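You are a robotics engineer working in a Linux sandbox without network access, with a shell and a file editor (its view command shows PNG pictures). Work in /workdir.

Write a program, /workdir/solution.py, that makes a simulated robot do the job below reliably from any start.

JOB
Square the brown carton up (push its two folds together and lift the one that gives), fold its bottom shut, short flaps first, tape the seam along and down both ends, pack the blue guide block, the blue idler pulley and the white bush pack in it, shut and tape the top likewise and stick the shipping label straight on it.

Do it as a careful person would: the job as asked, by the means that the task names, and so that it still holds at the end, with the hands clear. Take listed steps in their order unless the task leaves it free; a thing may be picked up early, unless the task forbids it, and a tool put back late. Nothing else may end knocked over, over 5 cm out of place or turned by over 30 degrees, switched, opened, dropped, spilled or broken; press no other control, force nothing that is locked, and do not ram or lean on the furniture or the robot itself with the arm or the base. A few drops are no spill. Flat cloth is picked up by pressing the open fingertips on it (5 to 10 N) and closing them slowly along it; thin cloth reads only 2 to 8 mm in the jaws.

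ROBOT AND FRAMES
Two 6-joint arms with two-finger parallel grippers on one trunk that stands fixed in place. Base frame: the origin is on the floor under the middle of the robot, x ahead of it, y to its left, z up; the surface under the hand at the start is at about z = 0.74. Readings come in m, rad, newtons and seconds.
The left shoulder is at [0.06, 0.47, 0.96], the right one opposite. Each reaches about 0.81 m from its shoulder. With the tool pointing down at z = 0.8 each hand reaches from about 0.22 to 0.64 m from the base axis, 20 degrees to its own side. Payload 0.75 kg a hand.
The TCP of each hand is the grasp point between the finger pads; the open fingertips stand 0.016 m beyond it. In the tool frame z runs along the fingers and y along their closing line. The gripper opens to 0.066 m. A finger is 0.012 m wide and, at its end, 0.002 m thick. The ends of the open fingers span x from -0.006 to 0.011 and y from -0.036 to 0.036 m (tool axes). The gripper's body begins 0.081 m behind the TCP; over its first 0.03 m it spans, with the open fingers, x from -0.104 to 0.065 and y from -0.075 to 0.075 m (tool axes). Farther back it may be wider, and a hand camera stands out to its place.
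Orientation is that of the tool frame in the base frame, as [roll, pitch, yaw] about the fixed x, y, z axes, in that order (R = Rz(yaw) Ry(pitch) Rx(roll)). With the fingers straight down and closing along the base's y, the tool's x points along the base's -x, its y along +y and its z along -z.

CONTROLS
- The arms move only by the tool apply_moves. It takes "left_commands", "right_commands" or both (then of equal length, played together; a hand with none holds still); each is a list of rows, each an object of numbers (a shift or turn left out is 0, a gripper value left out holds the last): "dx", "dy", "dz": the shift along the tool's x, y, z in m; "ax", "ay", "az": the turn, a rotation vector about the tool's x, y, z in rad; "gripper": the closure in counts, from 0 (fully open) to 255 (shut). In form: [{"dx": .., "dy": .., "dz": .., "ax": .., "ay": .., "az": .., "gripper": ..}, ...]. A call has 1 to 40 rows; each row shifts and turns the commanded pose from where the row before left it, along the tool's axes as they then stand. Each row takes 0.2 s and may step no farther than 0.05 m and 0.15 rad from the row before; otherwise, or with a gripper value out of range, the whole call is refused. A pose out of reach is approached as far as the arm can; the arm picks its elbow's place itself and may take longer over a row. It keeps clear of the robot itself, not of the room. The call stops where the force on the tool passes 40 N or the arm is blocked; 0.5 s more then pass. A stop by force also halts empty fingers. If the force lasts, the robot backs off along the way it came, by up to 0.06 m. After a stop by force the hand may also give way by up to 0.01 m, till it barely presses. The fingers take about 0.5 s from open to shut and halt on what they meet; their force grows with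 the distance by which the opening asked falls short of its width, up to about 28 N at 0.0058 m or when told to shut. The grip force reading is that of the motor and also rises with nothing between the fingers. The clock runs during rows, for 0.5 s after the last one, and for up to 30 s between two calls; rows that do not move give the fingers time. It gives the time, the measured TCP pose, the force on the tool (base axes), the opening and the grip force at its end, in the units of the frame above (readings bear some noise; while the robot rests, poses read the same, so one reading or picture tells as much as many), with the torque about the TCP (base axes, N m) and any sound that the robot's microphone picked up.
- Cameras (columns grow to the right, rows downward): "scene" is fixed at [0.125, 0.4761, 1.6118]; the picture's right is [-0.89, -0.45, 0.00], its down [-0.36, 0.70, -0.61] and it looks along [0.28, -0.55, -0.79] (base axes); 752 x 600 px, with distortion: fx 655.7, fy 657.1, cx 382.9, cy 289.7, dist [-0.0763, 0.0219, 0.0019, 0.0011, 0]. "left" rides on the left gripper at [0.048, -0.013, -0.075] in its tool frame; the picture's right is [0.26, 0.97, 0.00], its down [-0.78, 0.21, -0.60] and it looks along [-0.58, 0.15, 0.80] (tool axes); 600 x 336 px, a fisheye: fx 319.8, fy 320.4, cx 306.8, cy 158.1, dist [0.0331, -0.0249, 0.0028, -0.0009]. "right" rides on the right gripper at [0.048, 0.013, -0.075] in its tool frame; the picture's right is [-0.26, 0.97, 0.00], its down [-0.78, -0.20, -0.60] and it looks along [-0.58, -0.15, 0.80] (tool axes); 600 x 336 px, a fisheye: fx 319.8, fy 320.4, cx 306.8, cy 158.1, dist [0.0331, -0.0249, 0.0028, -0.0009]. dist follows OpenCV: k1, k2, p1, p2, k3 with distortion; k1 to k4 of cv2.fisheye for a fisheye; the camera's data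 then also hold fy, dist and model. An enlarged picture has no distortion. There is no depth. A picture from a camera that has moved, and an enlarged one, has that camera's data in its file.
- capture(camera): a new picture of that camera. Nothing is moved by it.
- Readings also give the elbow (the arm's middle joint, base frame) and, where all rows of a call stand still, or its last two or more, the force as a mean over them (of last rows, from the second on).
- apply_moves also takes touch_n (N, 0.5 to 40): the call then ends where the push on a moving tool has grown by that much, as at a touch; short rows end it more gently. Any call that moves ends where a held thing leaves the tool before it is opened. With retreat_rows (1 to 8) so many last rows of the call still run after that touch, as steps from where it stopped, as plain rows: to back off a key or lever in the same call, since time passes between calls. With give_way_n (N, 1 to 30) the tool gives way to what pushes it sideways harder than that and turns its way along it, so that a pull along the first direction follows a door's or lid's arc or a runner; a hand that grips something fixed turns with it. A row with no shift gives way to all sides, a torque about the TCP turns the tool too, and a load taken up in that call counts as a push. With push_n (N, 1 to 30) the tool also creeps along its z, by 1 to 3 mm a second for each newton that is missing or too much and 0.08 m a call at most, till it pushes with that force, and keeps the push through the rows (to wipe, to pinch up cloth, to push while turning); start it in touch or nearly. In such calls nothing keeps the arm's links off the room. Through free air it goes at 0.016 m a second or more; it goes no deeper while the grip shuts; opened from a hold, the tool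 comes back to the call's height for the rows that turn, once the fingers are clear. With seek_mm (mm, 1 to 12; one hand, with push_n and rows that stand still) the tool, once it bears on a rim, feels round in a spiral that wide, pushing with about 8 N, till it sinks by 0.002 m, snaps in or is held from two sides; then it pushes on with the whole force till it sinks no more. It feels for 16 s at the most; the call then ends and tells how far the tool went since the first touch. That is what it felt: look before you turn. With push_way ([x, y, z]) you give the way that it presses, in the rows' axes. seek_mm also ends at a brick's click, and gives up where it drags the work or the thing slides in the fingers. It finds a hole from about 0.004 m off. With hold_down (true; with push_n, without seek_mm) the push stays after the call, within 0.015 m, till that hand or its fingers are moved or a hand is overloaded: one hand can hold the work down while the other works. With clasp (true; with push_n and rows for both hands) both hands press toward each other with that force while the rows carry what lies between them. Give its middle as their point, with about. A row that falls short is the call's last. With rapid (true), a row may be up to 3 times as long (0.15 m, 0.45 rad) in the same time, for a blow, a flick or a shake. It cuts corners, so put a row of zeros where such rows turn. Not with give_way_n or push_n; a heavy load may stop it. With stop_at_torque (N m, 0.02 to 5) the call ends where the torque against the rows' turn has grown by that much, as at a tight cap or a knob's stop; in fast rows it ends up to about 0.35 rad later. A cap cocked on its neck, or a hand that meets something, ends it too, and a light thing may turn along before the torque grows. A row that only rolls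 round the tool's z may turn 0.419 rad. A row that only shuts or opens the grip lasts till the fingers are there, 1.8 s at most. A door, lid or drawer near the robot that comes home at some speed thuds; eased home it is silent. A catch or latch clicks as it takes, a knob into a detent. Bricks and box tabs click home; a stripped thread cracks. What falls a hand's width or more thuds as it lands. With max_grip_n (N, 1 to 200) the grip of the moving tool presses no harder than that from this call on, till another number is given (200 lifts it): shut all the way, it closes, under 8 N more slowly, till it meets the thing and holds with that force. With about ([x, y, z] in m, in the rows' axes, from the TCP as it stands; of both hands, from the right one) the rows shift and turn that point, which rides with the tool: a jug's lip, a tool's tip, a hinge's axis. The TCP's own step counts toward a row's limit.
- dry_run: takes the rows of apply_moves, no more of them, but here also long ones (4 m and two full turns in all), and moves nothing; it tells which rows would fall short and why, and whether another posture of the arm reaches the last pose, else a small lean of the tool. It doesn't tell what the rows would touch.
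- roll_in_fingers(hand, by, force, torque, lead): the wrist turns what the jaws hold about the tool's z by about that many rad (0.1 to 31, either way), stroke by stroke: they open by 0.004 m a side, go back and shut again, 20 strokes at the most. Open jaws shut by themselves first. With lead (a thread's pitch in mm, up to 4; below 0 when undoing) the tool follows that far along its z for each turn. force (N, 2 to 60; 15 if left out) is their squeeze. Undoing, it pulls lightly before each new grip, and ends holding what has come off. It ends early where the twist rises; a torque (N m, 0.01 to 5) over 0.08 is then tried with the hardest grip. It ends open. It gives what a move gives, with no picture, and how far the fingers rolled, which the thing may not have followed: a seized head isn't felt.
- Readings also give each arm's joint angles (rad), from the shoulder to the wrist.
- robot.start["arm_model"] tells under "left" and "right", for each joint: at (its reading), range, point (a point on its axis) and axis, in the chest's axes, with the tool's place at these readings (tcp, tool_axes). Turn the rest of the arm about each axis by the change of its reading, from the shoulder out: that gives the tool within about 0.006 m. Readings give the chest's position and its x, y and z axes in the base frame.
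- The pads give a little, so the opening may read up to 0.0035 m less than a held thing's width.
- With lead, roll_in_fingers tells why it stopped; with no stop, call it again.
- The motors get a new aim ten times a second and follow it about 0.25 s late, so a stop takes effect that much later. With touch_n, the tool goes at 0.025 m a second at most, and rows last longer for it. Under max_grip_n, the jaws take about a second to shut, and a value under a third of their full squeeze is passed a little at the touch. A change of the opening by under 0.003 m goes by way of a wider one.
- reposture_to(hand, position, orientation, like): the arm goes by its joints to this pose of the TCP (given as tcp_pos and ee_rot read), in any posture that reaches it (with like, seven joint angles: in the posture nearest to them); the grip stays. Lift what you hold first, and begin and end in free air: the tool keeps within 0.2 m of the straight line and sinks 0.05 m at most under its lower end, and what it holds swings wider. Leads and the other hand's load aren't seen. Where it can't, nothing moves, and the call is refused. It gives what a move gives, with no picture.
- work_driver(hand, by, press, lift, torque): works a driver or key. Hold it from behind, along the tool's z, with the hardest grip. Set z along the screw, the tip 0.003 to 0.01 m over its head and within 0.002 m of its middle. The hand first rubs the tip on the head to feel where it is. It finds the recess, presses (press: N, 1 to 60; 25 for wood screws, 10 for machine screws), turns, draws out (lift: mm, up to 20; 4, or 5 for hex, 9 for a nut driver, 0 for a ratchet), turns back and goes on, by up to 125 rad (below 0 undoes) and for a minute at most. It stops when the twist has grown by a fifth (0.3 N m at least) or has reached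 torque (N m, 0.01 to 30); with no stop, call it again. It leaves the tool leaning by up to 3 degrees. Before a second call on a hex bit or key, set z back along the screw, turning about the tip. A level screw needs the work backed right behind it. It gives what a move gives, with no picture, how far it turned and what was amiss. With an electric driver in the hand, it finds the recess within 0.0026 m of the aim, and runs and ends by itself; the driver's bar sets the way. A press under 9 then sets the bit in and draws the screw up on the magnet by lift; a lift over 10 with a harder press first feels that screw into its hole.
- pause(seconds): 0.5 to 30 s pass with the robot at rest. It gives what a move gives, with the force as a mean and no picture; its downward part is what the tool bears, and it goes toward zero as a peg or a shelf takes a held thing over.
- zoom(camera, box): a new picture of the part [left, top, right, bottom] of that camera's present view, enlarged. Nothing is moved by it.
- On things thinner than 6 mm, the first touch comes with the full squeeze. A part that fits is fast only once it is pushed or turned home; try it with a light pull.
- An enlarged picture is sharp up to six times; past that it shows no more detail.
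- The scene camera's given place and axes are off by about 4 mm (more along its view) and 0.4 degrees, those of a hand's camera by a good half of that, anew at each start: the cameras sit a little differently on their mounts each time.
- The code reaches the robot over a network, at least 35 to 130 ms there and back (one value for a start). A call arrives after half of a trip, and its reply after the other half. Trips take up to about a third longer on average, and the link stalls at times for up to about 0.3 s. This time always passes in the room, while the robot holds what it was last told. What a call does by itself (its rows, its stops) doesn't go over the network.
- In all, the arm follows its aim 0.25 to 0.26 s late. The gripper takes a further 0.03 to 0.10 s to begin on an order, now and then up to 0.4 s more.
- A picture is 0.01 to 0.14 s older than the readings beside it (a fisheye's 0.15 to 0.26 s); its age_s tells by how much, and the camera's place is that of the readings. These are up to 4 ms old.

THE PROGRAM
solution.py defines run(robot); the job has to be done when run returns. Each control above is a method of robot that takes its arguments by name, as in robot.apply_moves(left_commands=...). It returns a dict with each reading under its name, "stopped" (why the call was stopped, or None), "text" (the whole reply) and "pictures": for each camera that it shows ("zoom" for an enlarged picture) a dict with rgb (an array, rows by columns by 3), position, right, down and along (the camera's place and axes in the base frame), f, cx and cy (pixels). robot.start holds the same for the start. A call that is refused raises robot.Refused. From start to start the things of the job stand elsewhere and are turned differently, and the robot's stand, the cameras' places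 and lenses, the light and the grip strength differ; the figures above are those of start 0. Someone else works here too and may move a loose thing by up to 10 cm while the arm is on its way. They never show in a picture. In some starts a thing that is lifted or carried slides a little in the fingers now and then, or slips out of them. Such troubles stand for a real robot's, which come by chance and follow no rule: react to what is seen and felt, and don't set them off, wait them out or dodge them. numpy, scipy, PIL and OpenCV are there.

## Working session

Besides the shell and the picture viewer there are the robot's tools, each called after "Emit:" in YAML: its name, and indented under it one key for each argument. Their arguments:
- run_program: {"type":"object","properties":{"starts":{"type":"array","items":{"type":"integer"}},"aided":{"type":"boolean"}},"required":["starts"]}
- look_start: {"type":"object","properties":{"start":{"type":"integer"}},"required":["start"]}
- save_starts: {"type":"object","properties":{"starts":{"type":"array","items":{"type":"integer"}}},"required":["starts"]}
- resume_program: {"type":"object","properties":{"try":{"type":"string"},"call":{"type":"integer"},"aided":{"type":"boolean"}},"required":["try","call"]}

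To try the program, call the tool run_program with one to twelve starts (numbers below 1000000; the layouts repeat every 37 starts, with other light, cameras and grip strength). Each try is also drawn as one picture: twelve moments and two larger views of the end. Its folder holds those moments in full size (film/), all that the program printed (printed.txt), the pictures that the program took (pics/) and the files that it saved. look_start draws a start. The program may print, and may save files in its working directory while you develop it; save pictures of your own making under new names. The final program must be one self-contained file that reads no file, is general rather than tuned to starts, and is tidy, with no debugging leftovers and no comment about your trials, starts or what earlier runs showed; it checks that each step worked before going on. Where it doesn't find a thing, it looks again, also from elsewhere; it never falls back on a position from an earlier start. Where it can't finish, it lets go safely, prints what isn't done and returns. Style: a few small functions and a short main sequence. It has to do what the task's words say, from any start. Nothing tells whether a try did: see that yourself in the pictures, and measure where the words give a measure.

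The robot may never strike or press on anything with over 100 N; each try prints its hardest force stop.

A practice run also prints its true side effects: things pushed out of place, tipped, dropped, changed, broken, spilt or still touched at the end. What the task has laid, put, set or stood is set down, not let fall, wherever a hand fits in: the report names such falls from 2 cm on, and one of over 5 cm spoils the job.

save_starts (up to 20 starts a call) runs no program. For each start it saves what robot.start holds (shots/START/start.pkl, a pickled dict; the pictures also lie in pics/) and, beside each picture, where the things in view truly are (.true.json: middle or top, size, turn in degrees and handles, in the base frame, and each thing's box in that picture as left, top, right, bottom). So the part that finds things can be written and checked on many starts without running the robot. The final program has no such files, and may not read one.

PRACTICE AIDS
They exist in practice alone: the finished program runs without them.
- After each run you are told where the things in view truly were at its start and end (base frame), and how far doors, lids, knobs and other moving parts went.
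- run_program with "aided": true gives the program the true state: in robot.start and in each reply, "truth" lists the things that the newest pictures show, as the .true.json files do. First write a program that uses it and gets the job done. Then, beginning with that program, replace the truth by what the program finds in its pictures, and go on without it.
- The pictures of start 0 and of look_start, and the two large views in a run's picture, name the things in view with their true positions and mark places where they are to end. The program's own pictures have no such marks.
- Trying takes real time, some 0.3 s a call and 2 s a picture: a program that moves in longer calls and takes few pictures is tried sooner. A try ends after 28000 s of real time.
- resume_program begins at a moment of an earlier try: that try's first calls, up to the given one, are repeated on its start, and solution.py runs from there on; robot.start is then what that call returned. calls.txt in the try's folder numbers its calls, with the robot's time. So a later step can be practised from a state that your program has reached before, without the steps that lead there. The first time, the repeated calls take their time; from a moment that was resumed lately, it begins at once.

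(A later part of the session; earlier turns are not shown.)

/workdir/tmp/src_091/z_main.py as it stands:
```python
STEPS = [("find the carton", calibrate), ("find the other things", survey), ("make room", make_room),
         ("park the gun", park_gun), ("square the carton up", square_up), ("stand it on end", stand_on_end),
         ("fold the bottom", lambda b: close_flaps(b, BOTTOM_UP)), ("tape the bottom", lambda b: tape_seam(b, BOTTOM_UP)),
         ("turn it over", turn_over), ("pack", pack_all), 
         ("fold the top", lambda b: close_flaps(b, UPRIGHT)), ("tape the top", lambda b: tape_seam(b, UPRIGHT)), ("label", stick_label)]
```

```bash
cd /workdir; ls; wc -l src/*; ls runs | tail -8
```

```text
__pycache__
build.py
dev.py
extra.py
fake.py
hook.py
kin.py
lg.sh
mock.py
mont.py
offline.py
pics
q.py
runs
shots
sol.py
solution.py
sq.sh
src
start0
sub.py
tl.sh
tmp
truth.py
v.sh
  462 src/a_core.py
  201 src/b_vision.py
  199 src/c_bench.py
  160 src/d_goods.py
  121 src/e_gun.py
  164 src/f_erect.py
   78 src/g_flaps.py
  126 src/h_tape.py
   83 src/i_pack.py
   70 src/j_label.py
   42 src/z_main.py
 1706 total
094_start22
094_start29
094_start3
094_start4
095_start22
095_start29
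095_start3
095_start6
```

```bash
cd /workdir; cat src/a_core.py src/z_main.py
```

```text
"""Erect, tape, pack, close and label a carton with two soft arms.

Lengths are in metres, forces in newtons, joint angles in radians and all other
angles in degrees. The arms are springs, so a force is exerted by aiming beyond
the point of contact by as much as the joints give under that force.
"""
import contextlib
import itertools
import re
from typing import NamedTuple

import cv2
import numpy as np
from scipy.ndimage import map_coordinates
from scipy.optimize import least_squares
from scipy.spatial import ConvexHull
from scipy.spatial.transform import Rotation


class Failed(Exception):
    """A step cannot be finished."""


# ------------------------------------------------------------------ geometry

X, Y, Z = np.eye(3)
ZERO = np.zeros(3)
TABLE = 0.74


def vec(*numbers):
    return np.array(numbers, float)


def norm(v):
    return np.linalg.norm(v, axis=-1)


def unit(v):
    return v / norm(v)[..., None]


def sin(angle):
    return np.sin(np.radians(angle))


def cos(angle):
    return np.cos(np.radians(angle))


def wrap(angle, period=360):
    return (angle + period / 2) % period - period / 2


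def bearing(v):
    return np.degrees(np.arctan2(v[1], v[0]))


def rotation(vector):
    return cv2.Rodrigues(np.asarray(vector, float))[0]


def rotation_vector(matrix):
    return Rotation.from_matrix(matrix).as_rotvec()


def turn(axis, angle):
    return rotation(axis * np.radians(angle))


def pointing(heading, dip, roll=0):
    """Tool axes with the fingers dipped below a heading; at roll 0 the camera is underneath."""
    return turn(Z, heading) @ turn(Y, 90 + dip) @ turn(Z, roll)


def frame(z, towards_x):
    y = unit(np.cross(z, towards_x))
    return np.column_stack([np.cross(y, unit(z)), y, unit(z)])


def cuboid(xs, ys, zs):
    return np.array(list(itertools.product(xs, ys, zs)), float)


def cylinder(x, y, radius, zs):
    return np.array([(x + radius * cos(a), y + radius * sin(a), z) for a in range(0, 360, 18) for z in zs])


def clearance(points, solids):
    """The least distance of the points from any of the convex solids."""
    return min(((points @ faces[:, :3].T + faces[:, 3]).max(axis=1).min()
                for faces in (ConvexHull(solid).equations for solid in solids)), default=1.0)


def gap_between(one, other):
    """The distance between the footprints of two convex solids; below zero where they overlap."""
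    ways = np.array([turn(Z, angle) @ X for angle in range(0, 360, 3)]).T
    return ((one @ ways).min(axis=0) - (other @ ways).max(axis=0)).max()


class Place(NamedTuple):
    """A frame that stands on the table."""
    x: float
    y: float
    yaw: float

    @property
    def axes(self):
        return turn(Z, self.yaw)

    def at(self, x=0.0, y=0.0, z=0.0):
        return self.to_world(vec(x, y, z))

    def shifted(self, x, y):
        return Place(*self.at(x, y)[:2], self.yaw)

    def to_world(self, points):
        return points @ self.axes.T + (self.x, self.y, TABLE)

    def to_local(self, points):
        return (points - (self.x, self.y, TABLE)) @ self.axes

    def is_near(self, other, distance, angle):
        return norm(self.at() - other.at()) < distance and abs(wrap(self.yaw - other.yaw)) < angle

    def clear_of(self, solid, corners, room, shift):
        """The place, moved by as much of a shift as gives a thing with these corners room beside the solid."""
        options = [self.shifted(*(share * vec(*shift))) for share in np.linspace(0, 1, 7)]
        return next((place for place in options if gap_between(place.to_world(corners), solid) > room), options[-1])

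    def towards(self, other, share):
        return Place(*(self + share * vec(other.x - self.x, other.y - self.y, wrap(other.yaw - self.yaw))))


# ------------------------------------------------------------------ the arms

UPPER_ARM, ELBOW_CRANK, FOREARM, HAND = np.hypot(0.3, 0.06), np.arctan2(0.06, 0.3), 0.3, 0.2158
TIP_BEYOND_TCP, STRAIGHT_WRIST = 0.016, 0.14
JOINT_LOW = vec(-3.054, -1.815, 0.46, -3.054, -1.832, -3.054)
JOINT_HIGH = vec(3.054, 1.221, 3.106, 3.054, 2.199, 3.054)
STIFFNESS = vec(78, 265, 200, 100, 250, 10.4)
FRICTION = vec(0.002, 0.011, 0.007, 0.003, 0.003, 0.003)
SAG = vec(0, 0.007, 0.005, 0, 0, 0)
HAND_CORNERS = np.vstack([cuboid((-0.02, 0.02), (-0.075, 0.075), (-0.094, -0.119)),
                          cuboid([-0.104], (-0.022, 0.022), (-0.121, -0.156)), cuboid([0.065], (-0.03, 0.03), [-0.085])])
STAND_FRONT, STAND_TOP = 0.19, 0.86
OPEN, SHUT = 0.066, 0.0
FAST, SLOW, CREEP = 0.18, 0.07, 0.035
ROW_TIME, ROW_SHIFT, ROW_TURN, ROWS_PER_CALL = 0.2, 0.046, 0.14, 40


class Pose(NamedTuple):
    """A waypoint: fingertips, tool axes, jaw opening, the force and moment to exert, and the speed."""
    tip: np.ndarray
    axes: np.ndarray
    gap: float = None
    push: np.ndarray = ZERO
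    twist: np.ndarray = ZERO
    speed: float = FAST

    def but(self, shift=ZERO, **changes):
        return self._replace(tip=self.tip + shift, **changes)

    def slack(self, shift=ZERO, **changes):
        return self.but(shift, push=ZERO, twist=ZERO, **changes)

    def backed(self, distance, **changes):
        return self.slack(-distance * self.axes[:, 2], **changes)

    def towards(self, goal, share):
        swing = rotation(share * rotation_vector(self.axes.T @ goal.axes))
        return Pose(self.tip + share * (goal.tip - self.tip), self.axes @ swing,
                    self.gap if goal.gap is None else goal.gap,
                    self.push + share * (goal.push - self.push), self.twist + share * (goal.twist - self.twist))

    def to_world(self, points):
        return self.tip + points @ self.axes.T

    def meets_stand(self):
        return any(x < STAND_FRONT and z < STAND_TOP for x, _, z in self.to_world(HAND_CORNERS))

    def rows_to(self, goal):
        way = max(norm(goal.tip - self.tip), 0.25 * norm(rotation_vector(self.axes.T @ goal.axes)),
                  0.002 * norm(goal.push - self.push))
        return int(way / goal.speed / ROW_TIME) + (1 if goal.gap in (None, self.gap) else 2)


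def joint_legs(start, goal):
    """Small steps between two postures: one leg, or the two before and after the wrist bends the other way."""
    legs = [(start, goal)]
    if start[4] * goal[4] < 0:
        before, after = (vec(*(start + goal)[:4] / 2, np.copysign(0.3, end[4]), (start + goal)[5] / 2) for end in (start, goal))
        legs = [(start, before), (after, goal)]
    return [np.linspace(a, b, int(norm(b - a) / 0.13) + 2) for a, b in legs]


class Arm:
    """Kinematics of one arm, its latest readings and what it was last told."""

    def __init__(self, name, side, reply):
        self.name, self.side = name, side
        self.shoulder = vec(0.06, 0.47 * side, 0.96)
        self.joint_error = np.zeros(6)
        self.camera_error = np.zeros(6)
        self.sent_gap = OPEN
        self.read(reply)
        self.forget_aim()

    def read(self, reply):
        self.read_joints = self.mirror * np.delete(reply[self.name + "_joint angles"], 2)
        self.read_tcp = np.array(reply[self.name + "_tcp_pos"])
        self.read_axes = Rotation.from_euler("xyz", reply[self.name + "_ee_rot"]).as_matrix()
        self.gap = reply[self.name + "_opening"]
        self.force = np.array(reply[self.name + "_force"])

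    @property
    def mirror(self):
        return vec(-self.side, 1, 1, -self.side, 1, -self.side)

    @property
    def joints(self):
        return self.read_joints + self.joint_error

    @property
    def pose(self):
        return self.forward(self.joints)

    def forget_sent(self):
        """After a stop or a change of posture the robot aims at where it stands."""
        self.sent_tcp, self.sent_axes, self.sent_joints = self.read_tcp, self.read_axes, self.read_joints

    def forget_aim(self):
        self.forget_sent()
        self.drag = np.zeros(6)
        self.aim_here()

    def aim_here(self):
        self.aim, self.aim_joints, self.trim = self.pose.but(gap=self.sent_gap), self.joints, ZERO

    def skeleton(self, joints):
        """Shoulder, elbow, wrist and fingertips, and the tool axes."""
        upper = rotation(Z * joints[0]) @ rotation(Y * joints[1])
        fore = upper @ rotation(Y * joints[2])
        axes = fore @ rotation(Z * joints[3]) @ rotation(Y * joints[4]) @ rotation(Z * joints[5])
        links = [self.shoulder, upper @ (0.06, 0, 0.3), FOREARM * fore[:, 2], HAND * axes[:, 2]]
        return np.cumsum(links, axis=0), axes

    def forward(self, joints):
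        points, axes = self.skeleton(joints)
        return Pose(points[3], axes)

    def postures(self, pose):
        """Joint angles for the pose with the wrist either way round; none where it is too far."""
        wrist = pose.tip - HAND * pose.axes[:, 2] - self.shoulder
        span = norm(wrist)
        if span > UPPER_ARM + FOREARM - 0.002:
            return []
        waist = np.arctan2(wrist[1], wrist[0])
        lean = (np.arctan2(norm(wrist[:2]), wrist[2]) - ELBOW_CRANK
                - np.arccos((UPPER_ARM ** 2 + span ** 2 - FOREARM ** 2) / (2 * UPPER_ARM * span)))
        elbow = np.pi + ELBOW_CRANK - np.arccos((UPPER_ARM ** 2 + FOREARM ** 2 - span ** 2) / (2 * UPPER_ARM * FOREARM))
        rest = (rotation(Z * waist) @ rotation(Y * (lean + elbow))).T @ pose.axes
        twist, spin = np.arctan2(rest[1, 2], rest[0, 2]), np.arctan2(rest[2, 1], -rest[2, 0])
        bend = np.arccos(np.clip(rest[2, 2], -1, 1))
        return [vec(waist, lean, elbow, twist, bend, spin),
                vec(waist, lean, elbow, wrap(twist + np.pi, 2 * np.pi), -bend, wrap(spin + np.pi, 2 * np.pi))]

    def inverse(self, pose, near):
        options = [near + wrap(joints - near, 2 * np.pi) for joints in self.postures(pose)]
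        return min(options, key=lambda joints: np.abs(joints - near).sum(), default=None)

    def margin(self, joints):
        """How far the joints are from their limits."""
        if joints is None:
            return -1.0
        return min((joints - self.joint_error - JOINT_LOW).min(), (JOINT_HIGH - joints + self.joint_error).min())

    def posture_for(self, poses, bent=STRAIGHT_WRIST):
        """The posture at the first pose from which all the others are reached best, or None."""
        way = [a.towards(b, share) for a, b in zip(poses, poses[1:]) for share in (0.25, 0.5, 0.75, 1)]
        if any(pose.meets_stand() for pose in poses):
            return None
        best, best_score = None, -np.inf
        for first in self.postures(poses[0]):
            joints, margin = first, self.margin(first)
            for pose in way:
                if margin > 0:
                    joints = self.inverse(pose, joints)
                    margin = -1 if joints is None else min(margin, self.margin(joints), abs(joints[4]) - bent)
            score = min(margin, 0.3) - 0.01 * np.abs(first - self.aim_joints).sum()
            if margin > 0.03 and score > best_score:
                best, best_score = first, score
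        return best

    def reaches(self, *poses):
        return self.posture_for(poses) is not None

    def radial(self, point, dip, swing=0, roll=0):
        """Tool axes that point away from the shoulder, the way in which the arm is stiffest."""
        return pointing(bearing(point - self.shoulder) + swing, dip, roll)

    def give(self, joints, pose):
        """How far the joints give when the tool exerts the pose's force and moment."""
        (shoulder, elbow, wrist, tip), axes = self.skeleton(joints)
        hinge, fore = rotation(Z * joints[0]) @ Y, unit(wrist - elbow)
        spindles = np.array([Z, hinge, hinge, fore, rotation(fore * joints[3]) @ hinge, axes[:, 2]])
        levers = tip - np.array([shoulder, shoulder, elbow, wrist, wrist, wrist])
        return np.sum(spindles * (np.cross(levers, pose.push) + pose.twist), axis=1) / STIFFNESS

    def order(self, pose, joints=None):
        """Take the pose as the next aim; give the joint readings and the opening to ask for."""
        if joints is None:
            joints = self.inverse(pose.but(self.trim), self.aim_joints)
        if self.margin(joints) < -0.02:
            raise Failed(f"the {self.name} hand cannot reach {pose.tip.round(3)}")
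        self.drag = np.clip(self.drag + (joints - self.aim_joints) / 0.004, -1, 1)
        self.aim, self.aim_joints = pose, joints
        asked = joints - self.joint_error - SAG + FRICTION * self.drag + self.give(joints, pose)
        return np.clip(asked, JOINT_LOW + 0.005, JOINT_HIGH - 0.005), pose.gap

    def tcp(self, joints):
        return self.forward(joints).backed(TIP_BEYOND_TCP)

    def rows_needed(self, start, goal):
        first, last = self.tcp(start), self.tcp(goal)
        swing = norm(rotation_vector(first.axes.T @ last.axes))
        return int(max(norm(last.tip - first.tip) / ROW_SHIFT, swing / ROW_TURN, np.abs(goal - start).max() / 0.25)) + 1

    def row(self, joints, gap):
        """The row of apply_moves that takes the commanded pose on to these joint readings."""
        pose = self.tcp(joints)
        step = np.r_[self.sent_axes.T @ (pose.tip - self.sent_tcp), rotation_vector(self.sent_axes.T @ pose.axes)]
        row = dict(zip(("dx", "dy", "dz", "ax", "ay", "az"), step.round(7).tolist()))
        row["gripper"] = float(255 * (1 - gap / OPEN))
        self.sent_tcp, self.sent_axes, self.sent_joints, self.sent_gap = pose.tip, pose.axes, joints, gap
        return row

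    def halt_at(self, joints, gap, fell_short):
        """A row out of reach ends a call; the robot goes on aiming at that row, as far as it can."""
        self.row(self.read_joints - SAG + self.give(self.joints, self.aim) if fell_short else joints, gap)
        self.aim, self.aim_joints = self.pose.but(gap=gap, push=self.aim.push, twist=self.aim.twist), self.joints

    def raised(self, joints, height):
        while self.forward(joints).tip[2] < height and joints[1] > -1.5:
            joints = joints - vec(0, 0.01, 0, 0, 0, 0)
        return joints

    def legs_to(self, poses, over):
        """Swing joint by joint to the first pose, with the fingertips above a height on the way."""
        goal = self.posture_for(poses, STRAIGHT_WRIST * self.reaches(*poses))
        if goal is None:
            raise Failed(f"the {self.name} hand cannot work at {poses[-1].tip.round(3)}")
        legs = [[self.raised(joints, over) for joints in leg] for leg in joint_legs(self.aim_joints, goal)]
        legs[-1].append(goal)
        gap, self.trim = self.aim.gap if poses[0].gap is None else poses[0].gap, ZERO
        return [[self.order(self.forward(joints).but(gap=gap), joints) for joints in leg] for leg in legs]


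class Rig:
    """Both arms, moved together. A plan maps each arm that moves to its waypoints."""

    def __init__(self, robot):
        self.robot = robot
        self.left, self.right = self.arms = Arm("left", 1, robot.start), Arm("right", -1, robot.start)
        self.heard = ""

    def call(self, control, **arguments):
        reply = getattr(self.robot, control)(**arguments)
        if "left_tcp_pos" in reply:
            for arm in self.arms:
                arm.read(reply)
        self.heard += str(reply.get("heard", ""))
        return reply

    def ran_on(self, reply, moved):
        """Whether a move ran without a stop. A stop slackens both arms, so a resting one presses anew."""
        if reply["stopped"]:
            pressing = {arm: [arm.aim] for arm in self.arms if arm not in moved and arm.aim.push.any()}
            for arm in self.arms:
                arm.forget_aim()
            if pressing:
                self.move(pressing)
        return not reply["stopped"]

    def send(self, steps):
        """One call of apply_moves; say whether it ran to its end."""
        reply = self.call("apply_moves", **{arm.name + "_commands": [arm.row(*step) for step in own]
                                            for arm, own in steps.items()})
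        short = {key.split()[0]: int(re.search(r"\d+", text)[0]) for key, text in reply.items() if "out of reach" in key}
        if short:
            for arm, own in steps.items():
                arm.halt_at(*own[min(short.values()) - 1], arm.name in short)
        return self.ran_on(reply, steps) and not short

    def play(self, orders):
        """Cut the arms' orders into rows and send them; say whether they ran to the end."""
        steps = {arm: [(arm.sent_joints, arm.sent_gap)] for arm in orders}
        for index in range(max(map(len, orders.values()), default=0)):
            now = {arm: (steps[arm][-1][0], *own[min(index, len(own) - 1)]) for arm, own in orders.items()}
            count = max(arm.rows_needed(start, joints) for arm, (start, joints, _) in now.items())
            for arm, (start, joints, gap) in now.items():
                steps[arm] += [(between, gap) for between in np.linspace(start, joints, count + 1)[1:]]
        for first in range(1, max(map(len, steps.values()), default=0), ROWS_PER_CALL):
            if not self.send({arm: own[first:first + ROWS_PER_CALL] for arm, own in steps.items()}):
                return False
        for arm in orders:
            arm.aim_joints = arm.inverse(arm.forward(arm.aim_joints), arm.joints)
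        return True

    def move(self, plan):
        """Go in straight lines through the waypoints, the arms in step with each other."""
        orders = {arm: [] for arm in plan}
        for index in range(max(map(len, plan.values()))):
            legs = {arm: (arm.aim, poses[min(index, len(poses) - 1)]) for arm, poses in plan.items()}
            count = max(start.rows_to(goal) for start, goal in legs.values())
            for arm, (start, goal) in legs.items():
                orders[arm] += [arm.order(start.towards(goal, (row + 1) / count)) for row in range(count)]
        return self.play(orders)

    def reposture(self, arm, joints, gap):
        """Go by the joints to these readings; rows cannot take the wrist through straight."""
        pose = arm.tcp(joints)
        try:
            reply = self.call("reposture_to", hand=arm.name, position=pose.tip.tolist(),
                              orientation=Rotation.from_matrix(pose.axes).as_euler("xyz").tolist(),
                              like=np.insert(arm.mirror * joints, 2, 0).tolist())
        except self.robot.Refused:
            return self.play({arm: [(joints, gap)]})
        arm.forget_sent()
        return self.ran_on(reply, [arm])

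    def travel(self, plan, over):
        """Go through the air to the first waypoints, in postures that suit the following ones."""
        for _ in range(3):
            legs = {arm: arm.legs_to(poses, over) for arm, poses in plan.items()}
            later = {arm: own[1] for arm, own in legs.items() if own[1:]}
            if self.play({arm: own[0] for arm, own in legs.items()}) and (
                    not later or all(self.reposture(arm, *leg[0]) for arm, leg in later.items()) and self.play(later)):
                return
            over += 0.03
        raise Failed("an arm was stopped on its way")

    def perform(self, plan, over):
        self.travel(plan, over)
        return self.move({arm: poses[1:] for arm, poses in plan.items()})

    def settle(self, arm, tolerance=0.0015):
        """Trim away what the joints' friction leaves between the free tool and its aim."""
        for _ in range(3):
            miss = arm.aim.tip - arm.pose.tip
            if norm(miss) < tolerance:
                break
            arm.trim = arm.trim + 0.8 * np.clip(miss, -0.015, 0.015)
            self.move({arm: [arm.aim]})

    def bear(self, arm, way):
        """Trim the aim along a push to where the tool meets something, so that the force is as meant."""
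        arm.trim = np.clip((arm.pose.tip - arm.aim.tip) @ way, -0.014, 0.014) * way
        self.move({arm: [arm.aim]})

    def wait(self, seconds):
        self.call("pause", seconds=seconds)
# ------------------------------------------------------------------ the job

def return_gun(bench):
    carton = bench.places[FLAT.name].to_world(bench.carton.corners)
    put_gun(bench, bench.gun_home.clear_of(carton, GUN.corners, 0.02, (0, -0.025)))


def let_go(bench):
    """Put down whatever the hands hold and take them clear of the table."""
    with contextlib.suppress(Failed):
        if holds(bench):
            set_aside(bench)
        if has_gun(bench.right):
            lay_gun(bench, GUN_PARK)
    with contextlib.suppress(Failed):
        bench.stand_clear(bench.arms, WHOLE_TABLE)


STEPS = [("find the carton", calibrate),
         ("find the other things", survey),
         ("make room", make_room),
         ("square the carton up", square_up),
         ("stand it on end", stand_on_end),
         ("fold the bottom shut", lambda bench: close_flaps(bench, BOTTOM_UP)),
         ("tape the bottom", lambda bench: tape_seam(bench, BOTTOM_UP)),
         ("turn the carton over", turn_over),
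         ("pack the goods", pack_goods),
         ("fold the top shut", lambda bench: close_flaps(bench, UPRIGHT)),
         ("tape the top", lambda bench: tape_seam(bench, UPRIGHT)),
         ("stick the label on", stick_label),
         ("put the tape gun back", return_gun)]


def run(robot):
    bench = Bench(robot)
    for done, (_, step) in enumerate(STEPS):
        try:
            step(bench)
        except (Failed, robot.Refused) as trouble:
            print(f"Stopped: {trouble}. Not done: {', '.join(name for name, _ in STEPS[done:])}.")
            break
    let_go(bench)
```

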